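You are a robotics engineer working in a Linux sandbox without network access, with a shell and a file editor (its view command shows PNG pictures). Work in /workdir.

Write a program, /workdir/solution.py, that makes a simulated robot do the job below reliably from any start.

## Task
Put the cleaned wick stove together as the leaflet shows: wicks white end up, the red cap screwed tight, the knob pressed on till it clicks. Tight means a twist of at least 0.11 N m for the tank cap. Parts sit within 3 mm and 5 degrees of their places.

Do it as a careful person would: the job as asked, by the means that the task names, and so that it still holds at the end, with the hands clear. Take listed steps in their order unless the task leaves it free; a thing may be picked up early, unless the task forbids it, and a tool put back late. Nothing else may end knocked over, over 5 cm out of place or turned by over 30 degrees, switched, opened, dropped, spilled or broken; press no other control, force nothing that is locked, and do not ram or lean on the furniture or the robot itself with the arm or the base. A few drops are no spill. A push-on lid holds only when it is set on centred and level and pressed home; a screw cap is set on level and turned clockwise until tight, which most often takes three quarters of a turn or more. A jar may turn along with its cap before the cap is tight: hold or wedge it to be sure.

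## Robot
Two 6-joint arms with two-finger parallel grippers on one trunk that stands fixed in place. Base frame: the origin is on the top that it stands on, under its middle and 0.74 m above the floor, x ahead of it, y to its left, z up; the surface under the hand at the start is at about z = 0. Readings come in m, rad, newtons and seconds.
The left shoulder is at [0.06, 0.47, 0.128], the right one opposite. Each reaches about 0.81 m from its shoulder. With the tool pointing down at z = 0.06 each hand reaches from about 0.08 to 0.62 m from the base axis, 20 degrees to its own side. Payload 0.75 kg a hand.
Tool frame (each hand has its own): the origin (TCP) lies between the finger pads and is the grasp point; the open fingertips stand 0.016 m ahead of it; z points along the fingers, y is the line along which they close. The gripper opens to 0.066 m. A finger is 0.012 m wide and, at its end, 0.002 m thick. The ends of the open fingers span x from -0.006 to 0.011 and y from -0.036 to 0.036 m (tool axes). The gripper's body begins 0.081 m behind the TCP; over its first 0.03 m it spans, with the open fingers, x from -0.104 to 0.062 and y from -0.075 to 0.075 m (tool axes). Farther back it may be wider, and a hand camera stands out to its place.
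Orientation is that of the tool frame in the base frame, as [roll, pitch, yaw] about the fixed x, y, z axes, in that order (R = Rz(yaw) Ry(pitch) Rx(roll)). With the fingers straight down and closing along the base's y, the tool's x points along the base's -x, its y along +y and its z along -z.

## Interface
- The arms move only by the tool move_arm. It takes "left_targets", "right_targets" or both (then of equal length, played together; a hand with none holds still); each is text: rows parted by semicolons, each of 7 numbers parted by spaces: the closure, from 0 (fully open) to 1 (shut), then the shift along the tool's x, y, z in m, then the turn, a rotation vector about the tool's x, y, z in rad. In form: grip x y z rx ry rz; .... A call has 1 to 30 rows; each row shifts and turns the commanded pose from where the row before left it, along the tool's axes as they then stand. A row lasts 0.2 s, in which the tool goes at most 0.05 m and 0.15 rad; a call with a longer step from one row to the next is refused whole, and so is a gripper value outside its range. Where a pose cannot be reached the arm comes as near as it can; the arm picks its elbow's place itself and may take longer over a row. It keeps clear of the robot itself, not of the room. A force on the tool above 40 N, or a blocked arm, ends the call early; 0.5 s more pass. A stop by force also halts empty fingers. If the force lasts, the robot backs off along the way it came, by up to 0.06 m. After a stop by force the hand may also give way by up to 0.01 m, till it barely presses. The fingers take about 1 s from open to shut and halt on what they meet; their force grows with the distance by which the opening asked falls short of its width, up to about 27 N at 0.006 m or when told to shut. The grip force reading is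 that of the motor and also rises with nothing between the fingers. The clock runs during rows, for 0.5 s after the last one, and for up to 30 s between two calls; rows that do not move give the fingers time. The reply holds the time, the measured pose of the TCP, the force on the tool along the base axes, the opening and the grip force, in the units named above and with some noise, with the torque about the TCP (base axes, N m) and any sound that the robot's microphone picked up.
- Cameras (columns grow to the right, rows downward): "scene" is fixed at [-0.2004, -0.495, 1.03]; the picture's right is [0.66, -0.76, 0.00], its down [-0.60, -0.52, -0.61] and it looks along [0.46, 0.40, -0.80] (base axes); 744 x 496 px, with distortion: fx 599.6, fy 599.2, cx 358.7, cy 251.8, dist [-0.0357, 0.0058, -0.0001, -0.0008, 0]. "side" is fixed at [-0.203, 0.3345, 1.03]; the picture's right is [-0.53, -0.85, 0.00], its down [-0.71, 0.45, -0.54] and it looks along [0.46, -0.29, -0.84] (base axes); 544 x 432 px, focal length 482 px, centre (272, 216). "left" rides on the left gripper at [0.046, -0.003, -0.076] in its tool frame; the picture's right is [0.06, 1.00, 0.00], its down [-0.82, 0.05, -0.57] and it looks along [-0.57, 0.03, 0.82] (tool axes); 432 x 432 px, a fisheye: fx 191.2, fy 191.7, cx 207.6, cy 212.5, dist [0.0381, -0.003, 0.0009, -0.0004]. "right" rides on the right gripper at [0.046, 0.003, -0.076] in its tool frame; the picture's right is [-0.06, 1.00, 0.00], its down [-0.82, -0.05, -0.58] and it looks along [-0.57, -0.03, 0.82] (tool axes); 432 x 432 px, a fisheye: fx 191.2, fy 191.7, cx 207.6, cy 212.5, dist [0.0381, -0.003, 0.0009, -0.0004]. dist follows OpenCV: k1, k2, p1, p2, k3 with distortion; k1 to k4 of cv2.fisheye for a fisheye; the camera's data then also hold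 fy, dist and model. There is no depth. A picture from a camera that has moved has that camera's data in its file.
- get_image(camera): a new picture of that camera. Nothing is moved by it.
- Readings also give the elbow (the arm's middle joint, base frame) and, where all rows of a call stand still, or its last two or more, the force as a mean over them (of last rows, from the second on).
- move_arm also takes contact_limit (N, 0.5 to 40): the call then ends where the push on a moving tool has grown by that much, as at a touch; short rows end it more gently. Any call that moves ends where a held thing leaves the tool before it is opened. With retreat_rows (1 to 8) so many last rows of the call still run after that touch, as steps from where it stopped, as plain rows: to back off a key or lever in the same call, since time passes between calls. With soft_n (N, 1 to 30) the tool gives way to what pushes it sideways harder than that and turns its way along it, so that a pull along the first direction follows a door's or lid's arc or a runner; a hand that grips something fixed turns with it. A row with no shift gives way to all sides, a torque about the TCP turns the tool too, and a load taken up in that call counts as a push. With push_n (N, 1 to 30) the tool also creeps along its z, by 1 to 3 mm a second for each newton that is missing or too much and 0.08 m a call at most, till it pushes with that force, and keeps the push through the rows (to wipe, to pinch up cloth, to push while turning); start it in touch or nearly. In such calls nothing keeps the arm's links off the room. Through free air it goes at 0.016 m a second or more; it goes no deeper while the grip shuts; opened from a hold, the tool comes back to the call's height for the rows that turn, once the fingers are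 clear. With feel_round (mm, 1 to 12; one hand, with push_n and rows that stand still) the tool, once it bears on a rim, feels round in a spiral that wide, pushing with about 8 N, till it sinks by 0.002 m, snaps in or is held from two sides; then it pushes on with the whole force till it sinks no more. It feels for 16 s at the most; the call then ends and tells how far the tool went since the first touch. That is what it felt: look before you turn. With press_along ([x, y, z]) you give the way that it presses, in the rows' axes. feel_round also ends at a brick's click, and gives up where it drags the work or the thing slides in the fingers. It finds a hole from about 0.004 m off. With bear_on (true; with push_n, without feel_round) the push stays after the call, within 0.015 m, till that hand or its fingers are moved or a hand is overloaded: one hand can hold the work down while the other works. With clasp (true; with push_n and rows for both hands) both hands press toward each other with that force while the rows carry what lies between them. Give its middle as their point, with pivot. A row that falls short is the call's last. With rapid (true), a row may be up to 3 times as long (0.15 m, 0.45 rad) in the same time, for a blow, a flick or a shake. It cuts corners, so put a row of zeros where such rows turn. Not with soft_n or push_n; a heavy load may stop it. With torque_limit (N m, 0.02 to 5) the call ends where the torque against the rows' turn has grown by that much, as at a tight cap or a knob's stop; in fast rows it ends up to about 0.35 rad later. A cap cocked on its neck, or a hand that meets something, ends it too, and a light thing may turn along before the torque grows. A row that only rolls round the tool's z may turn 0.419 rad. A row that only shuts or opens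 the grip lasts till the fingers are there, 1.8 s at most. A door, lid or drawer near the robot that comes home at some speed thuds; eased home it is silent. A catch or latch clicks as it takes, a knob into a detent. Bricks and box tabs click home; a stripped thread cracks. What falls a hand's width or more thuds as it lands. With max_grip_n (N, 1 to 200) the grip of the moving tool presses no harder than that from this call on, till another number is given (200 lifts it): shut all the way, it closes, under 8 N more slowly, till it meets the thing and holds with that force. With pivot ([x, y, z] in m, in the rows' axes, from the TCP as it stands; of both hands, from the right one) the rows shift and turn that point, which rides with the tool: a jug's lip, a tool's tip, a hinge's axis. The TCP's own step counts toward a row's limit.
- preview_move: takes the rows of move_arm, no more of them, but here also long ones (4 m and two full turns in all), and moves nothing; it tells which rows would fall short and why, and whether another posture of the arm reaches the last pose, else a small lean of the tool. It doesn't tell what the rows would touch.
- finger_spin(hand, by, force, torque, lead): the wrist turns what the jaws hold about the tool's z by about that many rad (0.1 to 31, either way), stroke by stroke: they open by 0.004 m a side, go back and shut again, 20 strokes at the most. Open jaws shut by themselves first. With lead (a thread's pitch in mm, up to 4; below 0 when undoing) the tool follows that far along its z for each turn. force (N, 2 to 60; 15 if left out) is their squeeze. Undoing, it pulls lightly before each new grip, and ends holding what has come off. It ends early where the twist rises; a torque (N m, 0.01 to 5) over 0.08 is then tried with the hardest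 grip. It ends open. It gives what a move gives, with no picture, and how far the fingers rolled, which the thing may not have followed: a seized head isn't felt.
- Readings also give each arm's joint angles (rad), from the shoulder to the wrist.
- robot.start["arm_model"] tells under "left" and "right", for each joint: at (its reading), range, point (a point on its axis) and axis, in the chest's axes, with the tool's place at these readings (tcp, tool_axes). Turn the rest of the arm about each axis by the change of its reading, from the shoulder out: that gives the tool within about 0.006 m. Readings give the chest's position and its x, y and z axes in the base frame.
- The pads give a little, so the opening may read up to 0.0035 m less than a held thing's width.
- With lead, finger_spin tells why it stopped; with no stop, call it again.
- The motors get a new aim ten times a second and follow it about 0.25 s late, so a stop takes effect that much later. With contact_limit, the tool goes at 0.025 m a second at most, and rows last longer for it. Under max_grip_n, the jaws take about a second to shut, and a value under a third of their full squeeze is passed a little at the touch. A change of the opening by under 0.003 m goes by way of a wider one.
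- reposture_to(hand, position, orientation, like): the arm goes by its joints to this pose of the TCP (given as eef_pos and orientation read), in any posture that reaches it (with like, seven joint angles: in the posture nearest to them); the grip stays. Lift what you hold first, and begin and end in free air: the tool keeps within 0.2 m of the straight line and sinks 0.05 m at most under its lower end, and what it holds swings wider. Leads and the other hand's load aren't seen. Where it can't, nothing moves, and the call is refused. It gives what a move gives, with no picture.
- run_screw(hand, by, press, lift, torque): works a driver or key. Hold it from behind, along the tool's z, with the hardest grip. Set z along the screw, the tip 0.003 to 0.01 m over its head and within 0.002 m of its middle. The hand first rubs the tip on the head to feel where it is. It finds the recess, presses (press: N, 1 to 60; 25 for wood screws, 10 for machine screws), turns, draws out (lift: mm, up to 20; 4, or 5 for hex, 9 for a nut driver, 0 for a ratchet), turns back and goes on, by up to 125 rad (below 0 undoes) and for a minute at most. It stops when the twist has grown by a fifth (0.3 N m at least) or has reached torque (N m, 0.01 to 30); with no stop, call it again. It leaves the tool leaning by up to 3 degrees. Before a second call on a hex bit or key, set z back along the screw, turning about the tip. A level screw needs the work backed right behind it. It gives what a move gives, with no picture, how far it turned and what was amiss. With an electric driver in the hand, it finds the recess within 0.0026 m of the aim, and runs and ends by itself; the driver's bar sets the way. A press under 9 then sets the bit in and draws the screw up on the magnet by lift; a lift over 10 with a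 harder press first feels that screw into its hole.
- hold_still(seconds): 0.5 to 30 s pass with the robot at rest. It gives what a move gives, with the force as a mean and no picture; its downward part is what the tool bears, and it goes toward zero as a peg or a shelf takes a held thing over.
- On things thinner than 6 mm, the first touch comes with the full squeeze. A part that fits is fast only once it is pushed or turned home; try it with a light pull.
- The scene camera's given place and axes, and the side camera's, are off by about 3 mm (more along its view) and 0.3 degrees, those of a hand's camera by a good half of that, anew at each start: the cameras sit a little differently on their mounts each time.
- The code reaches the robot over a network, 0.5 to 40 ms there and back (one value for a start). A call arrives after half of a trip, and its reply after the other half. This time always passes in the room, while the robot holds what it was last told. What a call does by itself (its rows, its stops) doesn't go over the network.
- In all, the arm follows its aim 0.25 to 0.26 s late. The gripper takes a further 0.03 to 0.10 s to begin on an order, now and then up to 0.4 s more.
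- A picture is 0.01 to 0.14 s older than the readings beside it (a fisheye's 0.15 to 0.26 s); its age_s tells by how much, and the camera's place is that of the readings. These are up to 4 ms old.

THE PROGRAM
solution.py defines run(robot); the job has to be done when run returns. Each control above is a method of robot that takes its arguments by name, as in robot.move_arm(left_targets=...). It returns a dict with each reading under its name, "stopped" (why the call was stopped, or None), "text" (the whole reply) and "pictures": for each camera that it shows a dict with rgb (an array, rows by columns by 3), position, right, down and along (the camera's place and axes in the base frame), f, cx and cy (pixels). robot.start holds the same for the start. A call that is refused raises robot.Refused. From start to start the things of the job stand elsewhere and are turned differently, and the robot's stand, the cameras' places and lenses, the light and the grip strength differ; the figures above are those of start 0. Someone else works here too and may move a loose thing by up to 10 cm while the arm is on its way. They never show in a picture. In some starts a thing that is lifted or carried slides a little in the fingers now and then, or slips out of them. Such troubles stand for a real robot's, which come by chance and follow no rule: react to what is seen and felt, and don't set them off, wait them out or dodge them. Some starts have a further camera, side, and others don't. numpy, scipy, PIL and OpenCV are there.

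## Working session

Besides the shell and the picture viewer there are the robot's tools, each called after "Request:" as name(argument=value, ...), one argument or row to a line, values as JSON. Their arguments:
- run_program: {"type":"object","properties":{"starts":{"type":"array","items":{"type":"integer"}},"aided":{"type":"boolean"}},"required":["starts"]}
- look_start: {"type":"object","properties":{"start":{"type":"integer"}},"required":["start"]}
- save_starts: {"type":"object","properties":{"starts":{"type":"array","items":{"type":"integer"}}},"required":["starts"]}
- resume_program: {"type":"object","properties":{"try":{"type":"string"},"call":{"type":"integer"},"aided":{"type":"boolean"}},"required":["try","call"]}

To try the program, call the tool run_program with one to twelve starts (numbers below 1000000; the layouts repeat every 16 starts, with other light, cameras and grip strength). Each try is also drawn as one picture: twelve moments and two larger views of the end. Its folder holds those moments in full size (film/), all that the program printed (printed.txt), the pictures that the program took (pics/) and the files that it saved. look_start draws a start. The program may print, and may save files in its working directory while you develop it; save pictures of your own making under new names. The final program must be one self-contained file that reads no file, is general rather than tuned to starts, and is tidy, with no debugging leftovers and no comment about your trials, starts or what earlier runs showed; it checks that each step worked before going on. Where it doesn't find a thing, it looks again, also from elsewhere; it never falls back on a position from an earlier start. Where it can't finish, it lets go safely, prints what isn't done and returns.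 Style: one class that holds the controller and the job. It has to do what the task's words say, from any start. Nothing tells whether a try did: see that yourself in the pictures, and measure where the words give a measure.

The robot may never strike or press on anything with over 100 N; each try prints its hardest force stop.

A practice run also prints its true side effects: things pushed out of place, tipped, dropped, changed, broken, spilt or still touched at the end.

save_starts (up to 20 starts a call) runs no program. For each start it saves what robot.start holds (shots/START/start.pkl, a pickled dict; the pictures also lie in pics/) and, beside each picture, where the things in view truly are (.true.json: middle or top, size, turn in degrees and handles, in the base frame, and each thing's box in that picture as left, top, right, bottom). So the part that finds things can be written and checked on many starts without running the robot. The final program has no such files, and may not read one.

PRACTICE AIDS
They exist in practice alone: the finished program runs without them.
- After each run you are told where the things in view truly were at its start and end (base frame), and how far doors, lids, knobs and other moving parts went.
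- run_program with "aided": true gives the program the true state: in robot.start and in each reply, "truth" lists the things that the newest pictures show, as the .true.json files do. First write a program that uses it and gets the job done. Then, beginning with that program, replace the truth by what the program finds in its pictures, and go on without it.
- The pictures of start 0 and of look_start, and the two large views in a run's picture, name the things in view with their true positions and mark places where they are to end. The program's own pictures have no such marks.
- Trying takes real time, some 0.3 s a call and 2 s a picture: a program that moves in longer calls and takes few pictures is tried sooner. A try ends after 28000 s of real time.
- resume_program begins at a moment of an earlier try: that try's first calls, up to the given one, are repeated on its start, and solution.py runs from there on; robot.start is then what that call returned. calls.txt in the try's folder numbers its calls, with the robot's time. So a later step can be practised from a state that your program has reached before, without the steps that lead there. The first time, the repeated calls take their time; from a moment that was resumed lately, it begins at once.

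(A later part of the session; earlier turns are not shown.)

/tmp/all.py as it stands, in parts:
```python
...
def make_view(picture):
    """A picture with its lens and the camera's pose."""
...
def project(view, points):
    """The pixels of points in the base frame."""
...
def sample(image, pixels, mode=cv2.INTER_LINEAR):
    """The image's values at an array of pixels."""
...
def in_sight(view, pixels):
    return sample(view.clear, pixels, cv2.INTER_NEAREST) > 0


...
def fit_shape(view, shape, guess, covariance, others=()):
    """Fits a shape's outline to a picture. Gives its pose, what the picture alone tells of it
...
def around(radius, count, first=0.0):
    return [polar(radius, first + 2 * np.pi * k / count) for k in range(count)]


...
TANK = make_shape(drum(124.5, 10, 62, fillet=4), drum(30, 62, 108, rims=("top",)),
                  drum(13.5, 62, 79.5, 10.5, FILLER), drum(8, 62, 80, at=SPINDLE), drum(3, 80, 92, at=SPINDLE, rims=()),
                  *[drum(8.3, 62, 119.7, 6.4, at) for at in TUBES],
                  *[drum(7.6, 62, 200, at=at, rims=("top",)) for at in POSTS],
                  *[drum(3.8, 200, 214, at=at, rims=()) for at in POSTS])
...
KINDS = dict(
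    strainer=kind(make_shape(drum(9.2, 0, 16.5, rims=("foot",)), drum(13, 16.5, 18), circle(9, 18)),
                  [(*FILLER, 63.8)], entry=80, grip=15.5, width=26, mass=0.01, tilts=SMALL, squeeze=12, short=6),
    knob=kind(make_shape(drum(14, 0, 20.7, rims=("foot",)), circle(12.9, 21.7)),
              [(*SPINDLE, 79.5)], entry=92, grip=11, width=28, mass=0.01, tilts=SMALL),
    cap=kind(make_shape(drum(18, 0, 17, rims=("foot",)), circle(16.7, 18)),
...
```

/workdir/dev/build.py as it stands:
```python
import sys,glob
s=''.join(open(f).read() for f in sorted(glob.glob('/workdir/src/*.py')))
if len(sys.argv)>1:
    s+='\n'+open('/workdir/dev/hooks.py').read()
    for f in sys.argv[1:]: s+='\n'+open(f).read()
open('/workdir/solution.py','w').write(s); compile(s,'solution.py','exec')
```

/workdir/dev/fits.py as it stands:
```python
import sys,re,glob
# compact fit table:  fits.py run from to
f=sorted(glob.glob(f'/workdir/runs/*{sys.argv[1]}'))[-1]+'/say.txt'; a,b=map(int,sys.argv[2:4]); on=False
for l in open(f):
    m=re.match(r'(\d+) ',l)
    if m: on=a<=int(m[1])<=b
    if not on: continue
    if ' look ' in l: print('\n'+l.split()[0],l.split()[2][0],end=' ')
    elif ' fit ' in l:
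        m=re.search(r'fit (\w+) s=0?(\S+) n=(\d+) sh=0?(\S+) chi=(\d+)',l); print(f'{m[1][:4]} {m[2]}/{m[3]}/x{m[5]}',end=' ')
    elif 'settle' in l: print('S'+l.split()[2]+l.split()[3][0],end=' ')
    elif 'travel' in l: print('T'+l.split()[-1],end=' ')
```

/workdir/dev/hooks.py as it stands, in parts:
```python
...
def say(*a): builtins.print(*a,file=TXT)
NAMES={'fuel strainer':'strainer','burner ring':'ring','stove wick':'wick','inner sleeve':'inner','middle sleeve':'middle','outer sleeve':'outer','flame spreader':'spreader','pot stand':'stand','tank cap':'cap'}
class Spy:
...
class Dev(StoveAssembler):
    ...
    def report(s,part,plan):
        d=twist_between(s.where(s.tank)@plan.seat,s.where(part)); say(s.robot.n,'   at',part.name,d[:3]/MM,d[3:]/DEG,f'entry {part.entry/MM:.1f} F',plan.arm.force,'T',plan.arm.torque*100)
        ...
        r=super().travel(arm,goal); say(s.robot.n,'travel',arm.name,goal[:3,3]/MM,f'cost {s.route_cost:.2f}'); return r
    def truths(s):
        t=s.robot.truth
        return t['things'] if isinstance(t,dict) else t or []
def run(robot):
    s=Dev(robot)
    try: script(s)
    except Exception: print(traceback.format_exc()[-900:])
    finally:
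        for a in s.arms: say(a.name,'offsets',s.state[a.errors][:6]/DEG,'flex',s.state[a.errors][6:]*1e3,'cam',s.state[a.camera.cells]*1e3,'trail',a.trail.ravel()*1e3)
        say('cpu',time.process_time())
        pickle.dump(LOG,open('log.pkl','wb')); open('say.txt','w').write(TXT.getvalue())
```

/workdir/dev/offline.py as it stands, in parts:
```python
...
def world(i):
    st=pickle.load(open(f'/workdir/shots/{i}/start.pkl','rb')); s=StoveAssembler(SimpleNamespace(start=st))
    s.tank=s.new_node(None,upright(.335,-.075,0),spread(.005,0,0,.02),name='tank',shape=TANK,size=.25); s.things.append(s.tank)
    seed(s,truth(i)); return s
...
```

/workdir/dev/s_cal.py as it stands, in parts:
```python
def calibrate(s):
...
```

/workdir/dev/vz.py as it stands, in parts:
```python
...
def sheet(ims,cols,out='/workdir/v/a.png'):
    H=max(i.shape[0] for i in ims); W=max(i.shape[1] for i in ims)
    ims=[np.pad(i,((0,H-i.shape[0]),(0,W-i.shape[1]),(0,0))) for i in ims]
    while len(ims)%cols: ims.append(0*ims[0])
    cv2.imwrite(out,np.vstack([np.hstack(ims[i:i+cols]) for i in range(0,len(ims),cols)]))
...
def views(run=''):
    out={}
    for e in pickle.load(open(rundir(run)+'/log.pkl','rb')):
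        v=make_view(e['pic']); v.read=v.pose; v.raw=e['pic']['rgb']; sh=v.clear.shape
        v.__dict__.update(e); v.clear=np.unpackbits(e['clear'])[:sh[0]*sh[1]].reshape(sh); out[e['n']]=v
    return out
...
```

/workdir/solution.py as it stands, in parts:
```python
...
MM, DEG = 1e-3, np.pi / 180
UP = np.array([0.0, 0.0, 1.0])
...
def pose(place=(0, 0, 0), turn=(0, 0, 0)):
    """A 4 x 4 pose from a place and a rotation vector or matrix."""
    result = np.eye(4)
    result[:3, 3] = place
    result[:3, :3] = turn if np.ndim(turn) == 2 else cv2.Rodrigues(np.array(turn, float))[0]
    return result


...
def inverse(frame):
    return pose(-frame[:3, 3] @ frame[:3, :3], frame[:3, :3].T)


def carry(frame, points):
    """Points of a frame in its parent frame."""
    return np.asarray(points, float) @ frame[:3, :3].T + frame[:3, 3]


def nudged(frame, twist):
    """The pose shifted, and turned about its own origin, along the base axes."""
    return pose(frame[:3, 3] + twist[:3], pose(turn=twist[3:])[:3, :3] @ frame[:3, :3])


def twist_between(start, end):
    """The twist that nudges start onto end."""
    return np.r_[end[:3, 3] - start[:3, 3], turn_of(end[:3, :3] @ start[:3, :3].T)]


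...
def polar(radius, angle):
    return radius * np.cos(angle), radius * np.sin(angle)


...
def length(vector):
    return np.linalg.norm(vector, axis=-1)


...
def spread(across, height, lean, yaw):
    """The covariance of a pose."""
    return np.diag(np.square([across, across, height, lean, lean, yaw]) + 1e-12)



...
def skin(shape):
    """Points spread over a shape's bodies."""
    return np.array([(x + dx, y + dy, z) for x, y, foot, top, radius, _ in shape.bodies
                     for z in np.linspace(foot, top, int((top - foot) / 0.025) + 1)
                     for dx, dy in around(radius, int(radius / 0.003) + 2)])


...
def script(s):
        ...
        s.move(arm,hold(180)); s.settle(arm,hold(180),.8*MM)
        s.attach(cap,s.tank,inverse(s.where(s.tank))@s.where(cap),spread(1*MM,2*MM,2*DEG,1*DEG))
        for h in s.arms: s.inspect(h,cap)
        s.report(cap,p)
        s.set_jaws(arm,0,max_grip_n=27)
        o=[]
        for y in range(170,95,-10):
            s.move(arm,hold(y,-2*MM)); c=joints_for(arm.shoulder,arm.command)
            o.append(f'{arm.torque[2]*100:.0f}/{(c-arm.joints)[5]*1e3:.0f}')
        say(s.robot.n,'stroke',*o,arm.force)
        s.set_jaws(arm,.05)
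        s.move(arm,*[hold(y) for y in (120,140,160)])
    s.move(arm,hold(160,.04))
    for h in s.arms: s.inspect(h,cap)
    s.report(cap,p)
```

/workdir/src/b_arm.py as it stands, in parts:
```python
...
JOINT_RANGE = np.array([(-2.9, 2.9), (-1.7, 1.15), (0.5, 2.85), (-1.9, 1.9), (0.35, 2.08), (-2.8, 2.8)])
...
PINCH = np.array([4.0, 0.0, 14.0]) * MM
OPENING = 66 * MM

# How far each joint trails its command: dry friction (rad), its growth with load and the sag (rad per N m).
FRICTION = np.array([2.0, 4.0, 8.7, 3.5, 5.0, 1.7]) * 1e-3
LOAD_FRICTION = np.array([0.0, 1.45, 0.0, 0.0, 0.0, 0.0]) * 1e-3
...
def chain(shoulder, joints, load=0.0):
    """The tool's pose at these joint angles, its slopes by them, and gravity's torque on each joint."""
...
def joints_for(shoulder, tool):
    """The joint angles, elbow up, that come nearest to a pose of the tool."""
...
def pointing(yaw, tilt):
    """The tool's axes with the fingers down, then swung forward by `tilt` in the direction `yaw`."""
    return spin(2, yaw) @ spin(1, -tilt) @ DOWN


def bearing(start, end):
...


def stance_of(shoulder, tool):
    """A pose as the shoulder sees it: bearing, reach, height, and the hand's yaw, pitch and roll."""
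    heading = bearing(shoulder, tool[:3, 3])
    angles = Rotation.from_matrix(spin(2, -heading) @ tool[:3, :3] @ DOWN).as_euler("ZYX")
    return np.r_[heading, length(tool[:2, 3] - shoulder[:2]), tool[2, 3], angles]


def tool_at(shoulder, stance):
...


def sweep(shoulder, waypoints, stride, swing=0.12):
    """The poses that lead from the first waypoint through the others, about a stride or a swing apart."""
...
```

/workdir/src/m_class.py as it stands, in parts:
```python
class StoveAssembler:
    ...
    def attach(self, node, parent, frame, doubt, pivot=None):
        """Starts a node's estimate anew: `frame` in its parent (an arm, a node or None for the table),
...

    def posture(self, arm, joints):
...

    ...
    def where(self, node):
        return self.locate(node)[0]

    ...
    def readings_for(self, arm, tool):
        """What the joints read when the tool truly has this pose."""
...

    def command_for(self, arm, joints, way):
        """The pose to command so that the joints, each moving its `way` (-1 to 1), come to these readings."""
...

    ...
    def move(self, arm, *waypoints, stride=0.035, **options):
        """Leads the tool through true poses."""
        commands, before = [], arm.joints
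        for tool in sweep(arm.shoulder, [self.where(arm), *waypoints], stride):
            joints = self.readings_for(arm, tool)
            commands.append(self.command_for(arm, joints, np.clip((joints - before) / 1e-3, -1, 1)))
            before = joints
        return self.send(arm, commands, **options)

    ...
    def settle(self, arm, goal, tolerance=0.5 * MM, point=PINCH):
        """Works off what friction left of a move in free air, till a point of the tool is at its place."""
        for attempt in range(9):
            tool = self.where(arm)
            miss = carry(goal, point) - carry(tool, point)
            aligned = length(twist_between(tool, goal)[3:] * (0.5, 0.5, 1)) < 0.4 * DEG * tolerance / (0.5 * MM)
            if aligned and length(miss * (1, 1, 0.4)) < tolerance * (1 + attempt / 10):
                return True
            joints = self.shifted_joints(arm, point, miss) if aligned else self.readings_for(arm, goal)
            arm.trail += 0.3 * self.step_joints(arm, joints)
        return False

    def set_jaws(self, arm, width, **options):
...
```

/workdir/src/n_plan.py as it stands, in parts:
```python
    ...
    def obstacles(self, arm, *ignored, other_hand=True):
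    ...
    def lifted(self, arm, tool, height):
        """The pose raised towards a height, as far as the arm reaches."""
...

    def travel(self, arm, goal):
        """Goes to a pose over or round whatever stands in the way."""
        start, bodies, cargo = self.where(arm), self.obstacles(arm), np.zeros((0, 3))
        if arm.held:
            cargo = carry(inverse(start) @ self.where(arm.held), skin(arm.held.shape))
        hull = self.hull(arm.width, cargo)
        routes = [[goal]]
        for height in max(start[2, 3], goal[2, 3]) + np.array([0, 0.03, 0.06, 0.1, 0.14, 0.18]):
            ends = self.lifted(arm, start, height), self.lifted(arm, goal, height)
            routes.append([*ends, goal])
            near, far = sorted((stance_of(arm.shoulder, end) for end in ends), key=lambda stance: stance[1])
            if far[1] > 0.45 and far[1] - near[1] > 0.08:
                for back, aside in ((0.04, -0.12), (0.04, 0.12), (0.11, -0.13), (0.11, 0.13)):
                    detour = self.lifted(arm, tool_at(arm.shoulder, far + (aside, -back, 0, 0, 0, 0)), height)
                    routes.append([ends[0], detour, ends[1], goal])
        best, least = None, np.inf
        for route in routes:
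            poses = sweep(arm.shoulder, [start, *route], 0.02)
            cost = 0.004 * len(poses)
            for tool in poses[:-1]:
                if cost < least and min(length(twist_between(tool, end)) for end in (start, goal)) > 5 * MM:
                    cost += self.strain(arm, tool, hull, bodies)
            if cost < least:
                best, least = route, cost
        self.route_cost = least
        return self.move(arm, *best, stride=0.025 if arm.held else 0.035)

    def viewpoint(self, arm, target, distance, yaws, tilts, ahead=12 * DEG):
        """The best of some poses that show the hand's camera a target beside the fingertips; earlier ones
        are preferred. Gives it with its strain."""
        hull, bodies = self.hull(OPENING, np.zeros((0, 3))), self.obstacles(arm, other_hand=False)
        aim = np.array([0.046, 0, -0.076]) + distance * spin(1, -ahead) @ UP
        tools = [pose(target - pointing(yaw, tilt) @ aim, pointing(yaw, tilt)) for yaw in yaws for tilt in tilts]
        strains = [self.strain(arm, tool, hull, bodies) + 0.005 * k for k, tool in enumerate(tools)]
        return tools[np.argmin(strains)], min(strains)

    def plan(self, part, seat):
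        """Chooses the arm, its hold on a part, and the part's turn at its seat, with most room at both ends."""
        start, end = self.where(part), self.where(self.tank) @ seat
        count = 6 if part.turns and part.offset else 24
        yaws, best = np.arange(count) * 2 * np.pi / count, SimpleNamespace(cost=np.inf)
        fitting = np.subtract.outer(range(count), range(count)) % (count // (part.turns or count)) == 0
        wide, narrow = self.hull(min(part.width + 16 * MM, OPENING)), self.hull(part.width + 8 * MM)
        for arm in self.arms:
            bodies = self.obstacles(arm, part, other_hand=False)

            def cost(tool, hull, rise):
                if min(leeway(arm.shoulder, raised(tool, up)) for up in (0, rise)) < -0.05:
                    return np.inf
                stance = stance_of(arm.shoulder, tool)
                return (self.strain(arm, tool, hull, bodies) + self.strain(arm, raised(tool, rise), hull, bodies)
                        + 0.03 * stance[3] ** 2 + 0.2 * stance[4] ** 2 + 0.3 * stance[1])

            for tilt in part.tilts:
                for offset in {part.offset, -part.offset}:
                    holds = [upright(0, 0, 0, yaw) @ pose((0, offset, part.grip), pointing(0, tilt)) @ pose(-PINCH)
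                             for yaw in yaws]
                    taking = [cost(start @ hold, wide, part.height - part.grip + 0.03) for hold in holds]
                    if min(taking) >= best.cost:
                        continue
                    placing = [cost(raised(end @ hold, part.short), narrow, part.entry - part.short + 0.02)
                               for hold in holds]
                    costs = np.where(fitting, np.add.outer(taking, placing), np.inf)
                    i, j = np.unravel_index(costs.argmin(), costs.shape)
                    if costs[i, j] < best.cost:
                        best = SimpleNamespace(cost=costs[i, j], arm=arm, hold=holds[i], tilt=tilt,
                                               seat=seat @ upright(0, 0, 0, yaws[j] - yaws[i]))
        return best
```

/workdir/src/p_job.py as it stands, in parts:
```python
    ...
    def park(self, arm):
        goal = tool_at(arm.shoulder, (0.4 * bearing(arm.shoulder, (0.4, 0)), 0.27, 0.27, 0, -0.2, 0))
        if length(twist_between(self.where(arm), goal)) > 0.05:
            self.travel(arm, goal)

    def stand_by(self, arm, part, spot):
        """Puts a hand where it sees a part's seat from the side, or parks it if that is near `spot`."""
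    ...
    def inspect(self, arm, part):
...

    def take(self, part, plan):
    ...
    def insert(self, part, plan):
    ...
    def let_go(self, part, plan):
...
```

View /workdir/runs/012_start0/film.png

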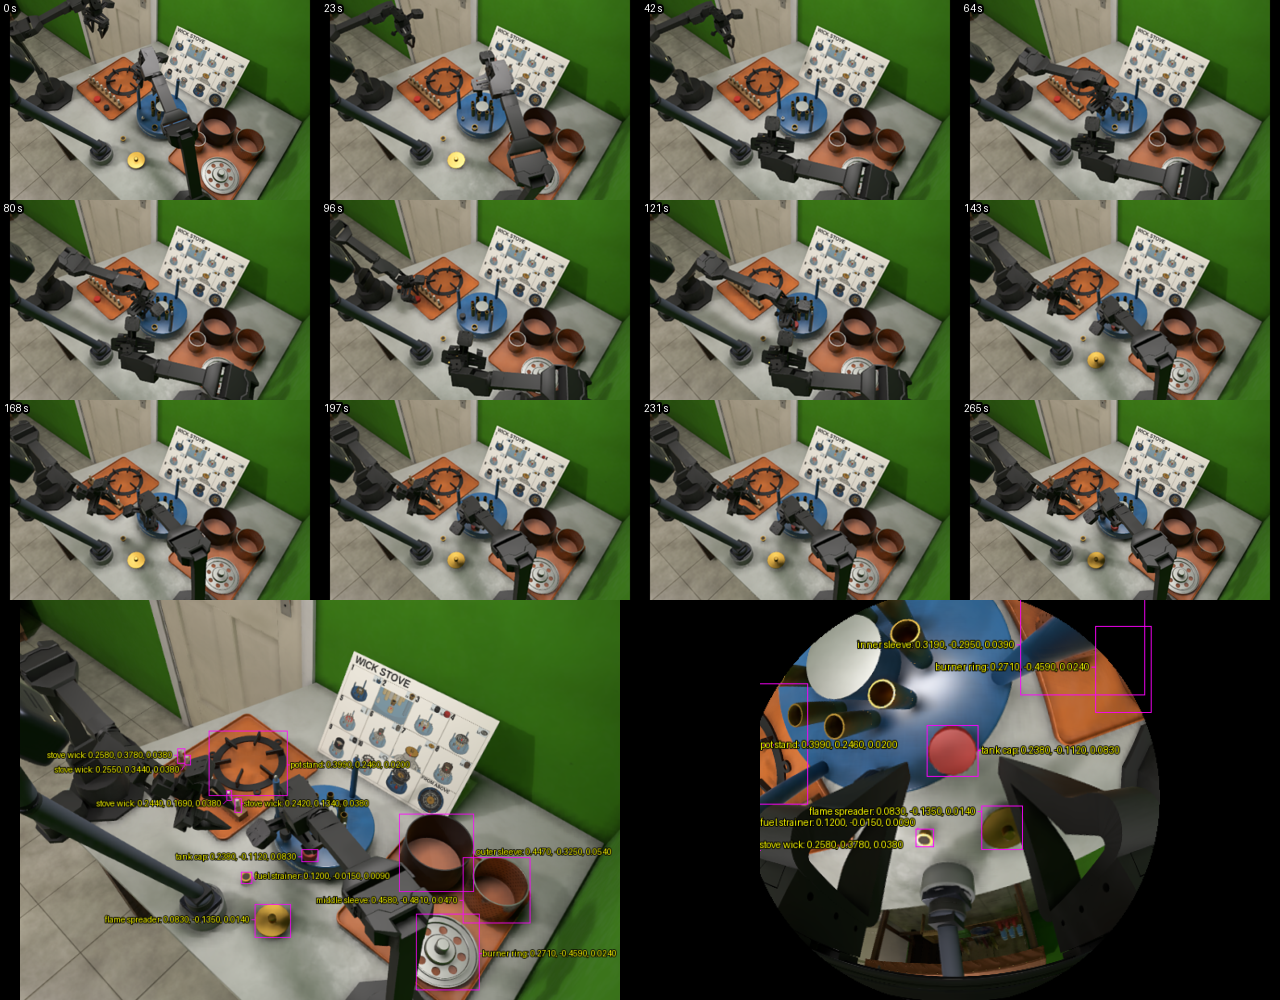

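```bash
cd /workdir && python3 - <<'E'
p='src/b_arm.py'; s=open(p).read()
a=s.index('def stance_of')
s=s[:a]+'''def straight(start, end, stride):
    """The poses that lead straight from one to another, a stride apart at most."""
    twist = twist_between(start, end)
    count = int(max(length(twist[:3]) / stride, length(twist[3:]) / 0.14)) + 1
    return [nudged(start, twist * k / count) for k in range(1, count + 1)]


def swept(shoulder, *postures, stride=0.025):
    """The tool's poses as the joints turn evenly from posture to posture."""
    poses = []
    for first, last in zip(postures, postures[1:]):
        slopes = chain(shoulder, (first + last) / 2).slopes
        count = int(max(length(slopes[:3] @ (last - first)) / stride, abs(last - first).max() / 0.11)) + 1
        poses += [chain(shoulder, joints).tool for joints in np.linspace(first, last, count + 1)[1:]]
    return poses
'''
open(p,'w').write(s)
p='src/m_class.py'; s=open(p).read()
s=s.replace('''        for tool in sweep(arm.shoulder, [self.where(arm), *waypoints], stride):
            joints = self.readings_for(arm, tool)
            commands.append(self.command_for(arm, joints, np.clip((joints - before) / 1e-3, -1, 1)))
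            before = joints
''','''        for start, end in zip([self.where(arm), *waypoints], waypoints):
            for tool in straight(start, end, stride):
                joints = self.readings_for(arm, tool)
                commands.append(self.command_for(arm, joints, np.clip((joints - before) / 1e-3, -1, 1)))
                before = joints
''')
s=s.replace('''                return True
            joints = self.shifted''','''                return True
            if length(miss) > 20 * MM:
                break
            joints = self.shifted''')
open(p,'w').write(s)
p='src/n_plan.py'; s=open(p).read()
a=s.index('    def travel'); b=s.index('    def viewpoint')
s=s[:a]+'''    def route(self, arm, goal):
        """The best way found to a pose, over or round what stands between, and its worst strain."""
        start, bodies, cargo = self.where(arm), self.obstacles(arm), np.zeros((0, 3))
        if arm.held:
            cargo = carry(inverse(start) @ self.where(arm.held), skin(arm.held.shape))
        hull = self.hull(max(arm.width, (1 - arm.closure) * OPENING), cargo)
        given = [(end, self.strain(arm, end, hull, bodies)) for end in (start, goal)]
        random, best, least = np.random.default_rng(0), None, np.inf
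        for attempt in range(150):
            if attempt > 5 and least < 0.15 + 0.008 * attempt:
                break
            height = max(start[2, 3], goal[2, 3]) + 0.04 * (attempt % 6 - 1)
            ends = [self.lifted(arm, end, height if attempt else 0) for end in (start, goal)]
            postures = [joints_for(arm.shoulder, end) for end in ends]
            if attempt > 5:
                share = random.uniform(0.1, 0.9)
                via = share * postures[0] + (1 - share) * postures[1] + random.normal(0, 1, 6) @ DETOURS
                postures.insert(1, np.clip(via, *JOINT_RANGE.T))
            poses = (straight(start, ends[0], 0.025) * (ends[0] is not start) + swept(arm.shoulder, *postures)
                     + straight(ends[1], goal, 0.025) * (ends[1] is not goal))
            cost, worst = 0.004 * len(poses), 0
            for tool in poses:
                excuse = max(strain * (length(tool[:3, 3] - end[:3, 3]) < 0.06) for end, strain in given)
                strain = self.strain(arm, tool, hull, bodies)
                strain -= 0.9 * min(strain, excuse)
                cost, worst = cost + strain, max(worst, strain)
                if cost > least:
                    break
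            else:
                best, least = (poses, worst), cost
        return best

    def travel(self, arm, goal):
        poses, _ = self.route(arm, goal)
        return self.move(arm, *poses, stride=0.045)

'''+s[b:]
s=s.replace('''                stance = stance_of(arm.shoulder, tool)
''','''                roll, reach = joints_for(arm.shoulder, tool)[5], length((tool[:3, 3] - arm.shoulder)[:2])
''').replace("0.03 * stance[3] ** 2 + 0.2 * stance[4] ** 2 + 0.3 * stance[1])","0.03 * roll ** 2 + 0.4 * (1 + tool[2, 2]) + 0.3 * reach)")
s=s.replace("np.add.outer(taking, placing), np.inf)","np.add.outer(taking, placing), np.inf) + crossing").replace('''            bodies = self.obstacles(arm, part, other_hand=False)
''','''            bodies = self.obstacles(arm, part, other_hand=False)
            crossing = 0.2 * (start[1, 3] * np.sign(arm.shoulder[1]) < -0.1)
''')
open(p,'w').write(s)
p='src/b_arm.py'; s=open(p).read()
s=s.replace("OPENING = 66 * MM\n","""OPENING = 66 * MM
DETOURS = np.array([(0.25, 0, 0, 0, 0, 0.25), (0, 0.25, -0.25, 0, 0, 0), (0, 0, 0.1, 0, -0.1, 0),
                    (0, 0, 0, 0.05, 0, 0), (0, 0, 0, 0, 0.05, 0), (0, 0, 0, 0, 0, 0.5)])
""")
open(p,'w').write(s)
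p='src/p_job.py'; s=open(p).read()
s=s.replace("goal = tool_at(arm.shoulder, (0.4 * bearing(arm.shoulder, (0.4, 0)), 0.27, 0.27, 0, -0.2, 0))","""heading = 0.4 * bearing(arm.shoulder, (0.4, 0))
        goal = pose((*(arm.shoulder[:2] + polar(0.27, heading)), 0.27), pointing(heading, 0.2))""")
open(p,'w').write(s)
p='dev/hooks.py'; s=open(p).read()
a=s.index("    def travel"); b=s.index("    def truths")
s=s[:a]+'''    def route(s,arm,goal):
        t=time.process_time(); r=super().route(arm,goal); say(s.robot.n,'travel',arm.name,goal[:3,3]/MM,f'{len(r[0])} poses {time.process_time()-t:.1f}s worst {r[1]:.2f}'); return r
    def checkpoint(s):
        pickle.dump((s.robot.n,{k:v for k,v in s.__dict__.items() if k!='robot'}),open(f'ck_{s.robot.n}.pkl','wb')); say(s.robot.n,'checkpoint')
'''+s[b:]
s=s.replace("    try: script(s)\n","""    if CK:
        import base64,zlib
        s.robot.n,d=pickle.loads(zlib.decompress(base64.b64decode(CK))); s.__dict__.update(d)
    try: script(s)
""")
open(p,'w').write(s)
open('dev/build.py','w').write('''import sys,glob,base64,zlib
s=''.join(open(f).read() for f in sorted(glob.glob('/workdir/src/*.py')))
if len(sys.argv)>1:
    s+='\\nCK=None\\n'+open('/workdir/dev/hooks.py').read()
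    for f in sys.argv[1:]:
        s+='\\n'+(open(f).read() if f.endswith('.py') else 'CK=%r\\n'%base64.b64encode(zlib.compress(open(f,'rb').read())))
open('/workdir/solution.py','w').write(s); compile(s,'solution.py','exec')
''')
E
cat > dev/s3.py <<'E'
def script(s):
    calibrate(s)
    for name in ['strainer','cap']:
        t=[t for t in s.things if t.name==name][0]; S=t.seats[0]
        s.tag=name; p=s.plan(t,S); say('=====',name,p.arm.name,p.tilt/DEG,p.cost)
        s.take(t,p); s.insert(t,p)
        s.let_go(t,p)
    cap=t; arm=s.right; p.arm=arm; s.tag='screw'
    s.stand_by(s.left,cap,s.where(cap)[:3,3])
    def hold(yaw,h=0): return pose(s.where(cap)[:3,3]+UP*(cap.grip+h),pointing(yaw*DEG,-8*DEG))@pose(-PINCH)
    arm.closure=1-.05/OPENING
    s.travel(arm,hold(160,.03)); s.inspect(arm,cap); s.move(arm,hold(180,.015))
    hard=0
    for k in range(22):
        s.move(arm,hold(180)); s.settle(arm,hold(180),.8*MM)
        s.attach(cap,s.tank,inverse(s.where(s.tank))@s.where(cap),spread(1*MM,2*MM,2*DEG,1*DEG))
        for h in s.arms: s.inspect(h,cap)
        s.report(cap,p); s.checkpoint()
        s.set_jaws(arm,0,max_grip_n=27)
        o=[]
        if k<6: s.move(arm,*[hold(y,-2*MM) for y in range(170,95,-10)])
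        else:
          for y in range(170,95,-10):
            s.move(arm,hold(y,-2*MM)); c=joints_for(arm.shoulder,arm.command)
            o.append(f'{arm.torque[2]*100:.0f}/{(c-arm.joints)[5]*1e3:.0f}'); hard+=arm.torque[2]>.2
        say(s.robot.n,'stroke',*o,arm.force)
        s.set_jaws(arm,.05)
        s.move(arm,*[hold(y) for y in (120,140,160)])
        if hard>8: break
    s.move(arm,hold(160,.04))
    for h in s.arms: s.inspect(h,cap)
    s.report(cap,p)
E
python3 dev/build.py dev/s_cal.py dev/s3.py
```

```text
(no output)
```

Request:
run_program(
  starts=[0],
  aided=true,
)

```text
start 0: the program ran to its end; ended at 398 s after 355 calls; force stops 0; side effects: none; picture: runs/013_start0/film.png
truly, at the start (base frame, m): fuel strainer middle [0.12, -0.015, 0.009], turned 96.0 degrees; burner ring middle [0.271, -0.459, 0.024], turned -90.0 degrees; stove wick middle [0.258, 0.378, 0.038], turned -94.0 degrees; stove wick middle [0.255, 0.344, 0.038], turned -94.0 degrees; stove wick middle [0.253, 0.309, 0.038], turned -94.0 degrees; stove wick middle [0.251, 0.274, 0.038], turned -94.0 degrees; stove wick middle [0.248, 0.239, 0.038], turned -94.0 degrees; stove wick middle [0.246, 0.204, 0.038], turned -94.0 degrees; stove wick middle [0.244, 0.169, 0.038], turned -94.0 degrees; stove wick middle [0.242, 0.134, 0.038], turned -94.0 degrees; inner sleeve middle [0.319, -0.295, 0.039], turned -90.0 degrees; middle sleeve middle [0.458, -0.481, 0.047], turned -90.0 degrees; outer sleeve middle [0.447, -0.325, 0.054], turned -90.0 degrees; flame spreader middle [0.083, -0.135, 0.014], turned -34.0 degrees; pot stand middle [0.399, 0.246, 0.02], turned -94.0 degrees; tank cap middle [0.197, 0.26, 0.013], turned -94.0 degrees
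truly, at the end (base frame, m): fuel strainer middle [0.237, -0.113, 0.073], turned 135.0 degrees; burner ring middle [0.271, -0.459, 0.024], turned -90.0 degrees; stove wick middle [0.258, 0.378, 0.038], turned -94.0 degrees; stove wick middle [0.255, 0.344, 0.038], turned -94.0 degrees; stove wick middle [0.253, 0.309, 0.038], turned -94.0 degrees; stove wick middle [0.251, 0.274, 0.038], turned -94.0 degrees; stove wick middle [0.248, 0.239, 0.038], turned -94.0 degrees; stove wick middle [0.246, 0.204, 0.038], turned -94.0 degrees; stove wick middle [0.244, 0.169, 0.038], turned -94.0 degrees; stove wick middle [0.242, 0.134, 0.038], turned -94.0 degrees; inner sleeve middle [0.319, -0.295, 0.039], turned -90.0 degrees; middle sleeve middle [0.458, -0.481, 0.047], turned -90.0 degrees; outer sleeve middle [0.447, -0.325, 0.054], turned -90.0 degrees; flame spreader middle [0.083, -0.135, 0.014], turned -34.0 degrees; pot stand middle [0.399, 0.246, 0.02], turned -94.0 degrees; tank cap middle [0.237, -0.113, 0.08], turned -119.0 degrees
```

```bash
cd /workdir; grep -hE "=====|travel|   at |>>|REFUSED|stroke" runs/013_start*/say.txt | sed 's/entry.*//' | cut -c1-200
```

```text
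0 travel right [311.0 -370.4 270.0] 15 poses 0.1s worst 0.00
1 travel left [311.0 370.4 270.0] 4 poses 0.0s worst 0.00
2 travel left [281.5 31.0 286.1] 15 poses 0.0s worst 0.00
5 travel left [239.3 -43.5 262.2] 9 poses 0.0s worst 0.00
8 travel left [366.5 20.7 262.2] 18 poses 0.1s worst 0.00
11 travel left [311.0 370.4 270.0] 16 poses 0.0s worst 0.00
12 travel right [288.6 -141.6 303.6] 10 poses 0.0s worst 0.00
15 travel right [353.3 -114.0 283.7] 11 poses 0.0s worst 0.00
18 travel right [267.7 -81.1 276.9] 21 poses 0.1s worst 0.00
21 travel right [311.0 -370.4 270.0] 13 poses 0.0s worst 0.00
===== strainer right 0.0 0.2816406773054778
22 travel right [123.2 -12.6 60.0] 27 poses 0.1s worst 0.00
41 travel right [239.7 -108.7 136.1] 13 poses 0.0s worst 0.00
42 travel left [137.1 33.6 207.2] 17 poses 0.0s worst 0.00
59    at strainer [0.5 0.6 15.3] [-0.3 0.1 0.2] 
60    at strainer [-0.3 -0.2 11.8] [-0.7 0.3 0.1] 
61    at strainer [0.0 -0.1 6.0] [0.1 -0.1 -0.0] 
62    at strainer [0.1 -0.6 2.3] [0.1 0.0 -0.0] 
68    at strainer [-0.1 -0.4 -0.0] [-0.3 0.2 0.0] 
===== cap left 20.0 0.31052692443770497
68 travel right [87.8 -203.0 209.2] 22 poses 0.1s worst 0.04
69 travel left [196.3 260.8 64.5] 16 poses 0.0s worst 0.01
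85 travel left [237.1 -108.7 129.4] 22 poses 0.2s worst 0.00
104    at cap [0.0 -0.4 4.8] [0.2 -0.2 0.2] 
105    at cap [-0.0 -1.3 2.8] [0.0 -0.2 0.0] 
106    at cap [0.2 -1.1 0.9] [-0.2 0.0 -0.2] 
107    at cap [0.2 -1.2 0.8] [-0.4 -0.1 -0.1] 
113    at cap [0.1 -0.3 0.5] [-0.2 -1.2 0.0] 
113 travel left [136.3 33.7 209.2] 10 poses 0.0s worst 0.00
114 travel right [232.5 -109.6 130.3] 31 poses 0.1s worst 0.03
125    at cap [0.1 -0.1 0.7] [0.1 0.0 0.0] 
127 stroke [-2.0 -4.6 2.2]
134    at cap [0.0 0.1 0.0] [0.1 0.1 0.0] 
136 stroke [-3.1 -4.9 4.8]
143    at cap [0.1 -0.0 -0.3] [0.1 -0.2 0.0] 
145 stroke [-2.4 -4.6 2.7]
153    at cap [0.1 -0.1 -1.1] [-0.0 -0.2 0.0] 
155 stroke [-2.5 -6.4 2.7]
162    at cap [0.0 -0.2 -1.4] [0.1 -0.1 0.0] 
164 stroke [-3.0 -6.1 2.9]
171    at cap [0.1 -0.2 -2.0] [0.4 -0.1 0.0] 
173 stroke [-2.7 -6.4 3.9]
186    at cap [0.1 -0.1 -2.5] [0.5 -0.0 0.0] 
195 stroke 1/6 1/9 0/12 3/8 3/12 2/2 2/5 2/9 [-3.0 -6.7 8.9]
203    at cap [0.0 -0.3 -3.1] [0.4 -0.1 0.0] 
212 stroke -1/9 6/7 6/3 3/1 5/8 7/10 2/4 3/5 [-2.1 -5.3 6.3]
221    at cap [0.1 -0.2 -3.6] [0.3 -0.2 0.0] 
230 stroke 1/10 1/5 2/7 7/12 1/5 5/5 5/9 3/5 [-2.2 -6.7 5.8]
239    at cap [0.1 -0.2 -4.3] [0.1 -0.2 0.0] 
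248 stroke 2/2 4/10 2/8 3/7 3/13 5/7 7/11 4/9 [-2.8 -4.8 3.8]
256    at cap [0.1 -0.2 -4.7] [0.1 -0.3 0.0] 
265 stroke 1/2 0/2 0/7 -1/9 4/11 4/3 1/5 7/1 [-3.7 -7.3 5.3]
272    at cap [0.1 -0.2 -5.3] [0.2 -0.2 0.0] 
281 stroke 3/7 2/5 7/7 6/4 7/2 2/-1 4/7 4/6 [-3.1 -7.7 6.0]
288    at cap [0.1 -0.2 -5.8] [0.2 -0.1 0.0] 
297 stroke 4/5 3/10 7/6 2/5 0/7 6/13 2/9 6/12 [-3.9 -7.2 4.3]
304    at cap [0.1 -0.2 -6.5] [0.3 -0.1 0.0] 
313 stroke 2/2 -2/4 3/5 11/12 15/18 20/24 21/25 58/66 [-0.5 -3.8 3.2]
322    at cap [0.1 -0.1 -7.0] [0.3 -0.2 0.0] 
331 stroke 5/11 70/74 36/43 20/22 66/73 41/43 14/18 64/78 [-1.0 -4.4 0.1]
339    at cap [0.1 -0.1 -7.1] [0.1 -0.2 0.0] 
348 stroke 14/24 67/76 38/45 20/22 65/69 41/45 20/21 61/69 [-0.5 -4.2 -0.5]
355    at cap [-0.0 0.0 -7.0] [0.1 -0.1 0.0] 
```

```bash
cd /workdir
cd dev; cat > t.py <<'E'
from offline import *
R={'strainer':11,'cap':9,'knob':7,'wick':2,'spreader':25,'stand':95,'ring':65,'tank':85}
S={k:[] for k in R}
def add(v,name,F):
    z={'spreader':.0105,'stand':.0048,'ring':.004,'tank':.062}.get(name) or KINDS[name]['height']
    p=project(v,carry(F,[(x*MM,y*MM,z) for x,y in around(R[name],12)]))
    if in_sight(v,p).all():
        c=np.median(sample(v.rgb,p),0); h=cv2.cvtColor(np.float32([[c/255]]),cv2.COLOR_RGB2HSV)[0,0]; h[0]=(h[0]+90)%360-90; S[name].append(h)
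def out():
    for k in S: a=np.array(S[k]); print(k,len(a),*np.percentile(a,[10,25,50,75,90],axis=0).T); S[k]=[]
for i in range(16):
    s=world(i)
    for c in 'scene','side':
        if c in s.robot.start['pictures']:
            v=make_view(s.robot.start['pictures'][c]); f=fit_shape(v,TANK,s.where(s.tank),spread(.008,0,0,0)); v.pose[:3,3]-=twist_between(s.where(s.tank),f.pose)[:3]
            for t in s.things:
                if t.name in R: add(v,t.name,s.where(t))
out()
for r in '010_start3','011_start3','012_start0':
    for v in views(r).values():
        for n,g,f,sup in v.fits:
            if n in R and sup>.5: add(v,n,v.pose@f)
out()
ims=[]
for i in range(16):
    st=pickle.load(open(f'/workdir/shots/{i}/start.pkl','rb')); ims.append(st['pictures']['left']['rgb'][:230,30:400,::-1])
sheet(ims,4)
E
python3 t.py
```

```text
strainer 32 [35.9 37.3 39.7 42.1 49.7] [0.2 0.3 0.4 0.5 0.6] [0.3 0.4 0.5 0.7 0.8]
cap 32 [1.8 2.4 3.7 4.4 5.1] [0.6 0.6 0.7 0.7 0.8] [0.6 0.7 0.8 0.8 0.9]
knob 32 [7.4 19.4 30.2 45.5 97.0] [0.0 0.1 0.1 0.2 0.3] [0.2 0.2 0.2 0.3 0.4]
wick 256 [25.9 30.0 34.1 39.9 49.6] [0.1 0.1 0.2 0.2 0.3] [0.5 0.7 0.8 0.8 0.9]
spreader 32 [42.4 48.9 57.1 63.1 68.3] [0.5 0.7 0.8 0.8 0.9] [0.2 0.2 0.3 0.3 0.5]
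stand 32 [12.8 27.0 37.6 75.2 154.7] [0.0 0.0 0.1 0.1 0.2] [0.1 0.2 0.2 0.2 0.2]
ring 32 [64.2 78.9 86.7 97.6 104.9] [0.1 0.2 0.2 0.3 0.3] [0.2 0.2 0.2 0.3 0.3]
tank 32 [196.5 202.7 208.5 210.8 212.2] [0.4 0.5 0.5 0.6 0.6] [0.3 0.4 0.5 0.5 0.5]
strainer 7 [41.0 41.5 42.3 42.8 45.9] [0.6 0.6 0.6 0.7 0.7] [0.4 0.5 0.6 0.7 0.7]
cap 29 [2.1 2.4 4.5 5.4 6.1] [0.6 0.7 0.7 0.8 0.8] [0.5 0.5 0.6 0.7 0.7]
knob 21 [48.7 75.2 86.7 101.7 109.6] [0.0 0.1 0.1 0.2 0.2] [0.1 0.1 0.1 0.2 0.2]
wick 26 [46.3 48.7 50.6 58.9 69.6] [0.1 0.1 0.1 0.1 0.2] [0.3 0.4 0.5 0.6 0.7]
spreader 4 [42.1 43.9 44.9 48.5 55.2] [0.6 0.6 0.7 0.7 0.7] [0.9 1.0 1.0 1.0 1.0]
stand 2 [42.8 42.8 42.8 42.8 42.8] [0.0 0.0 0.0 0.0 0.0] [0.2 0.2 0.2 0.2 0.2]
ring 4 [74.8 74.8 83.2 94.2 98.9] [0.1 0.1 0.1 0.1 0.2] [0.3 0.4 0.6 0.7 0.7]
tank 80 [166.4 197.3 208.0 211.4 212.6] [0.2 0.4 0.5 0.6 0.6] [0.2 0.3 0.5 0.6 0.8]
```

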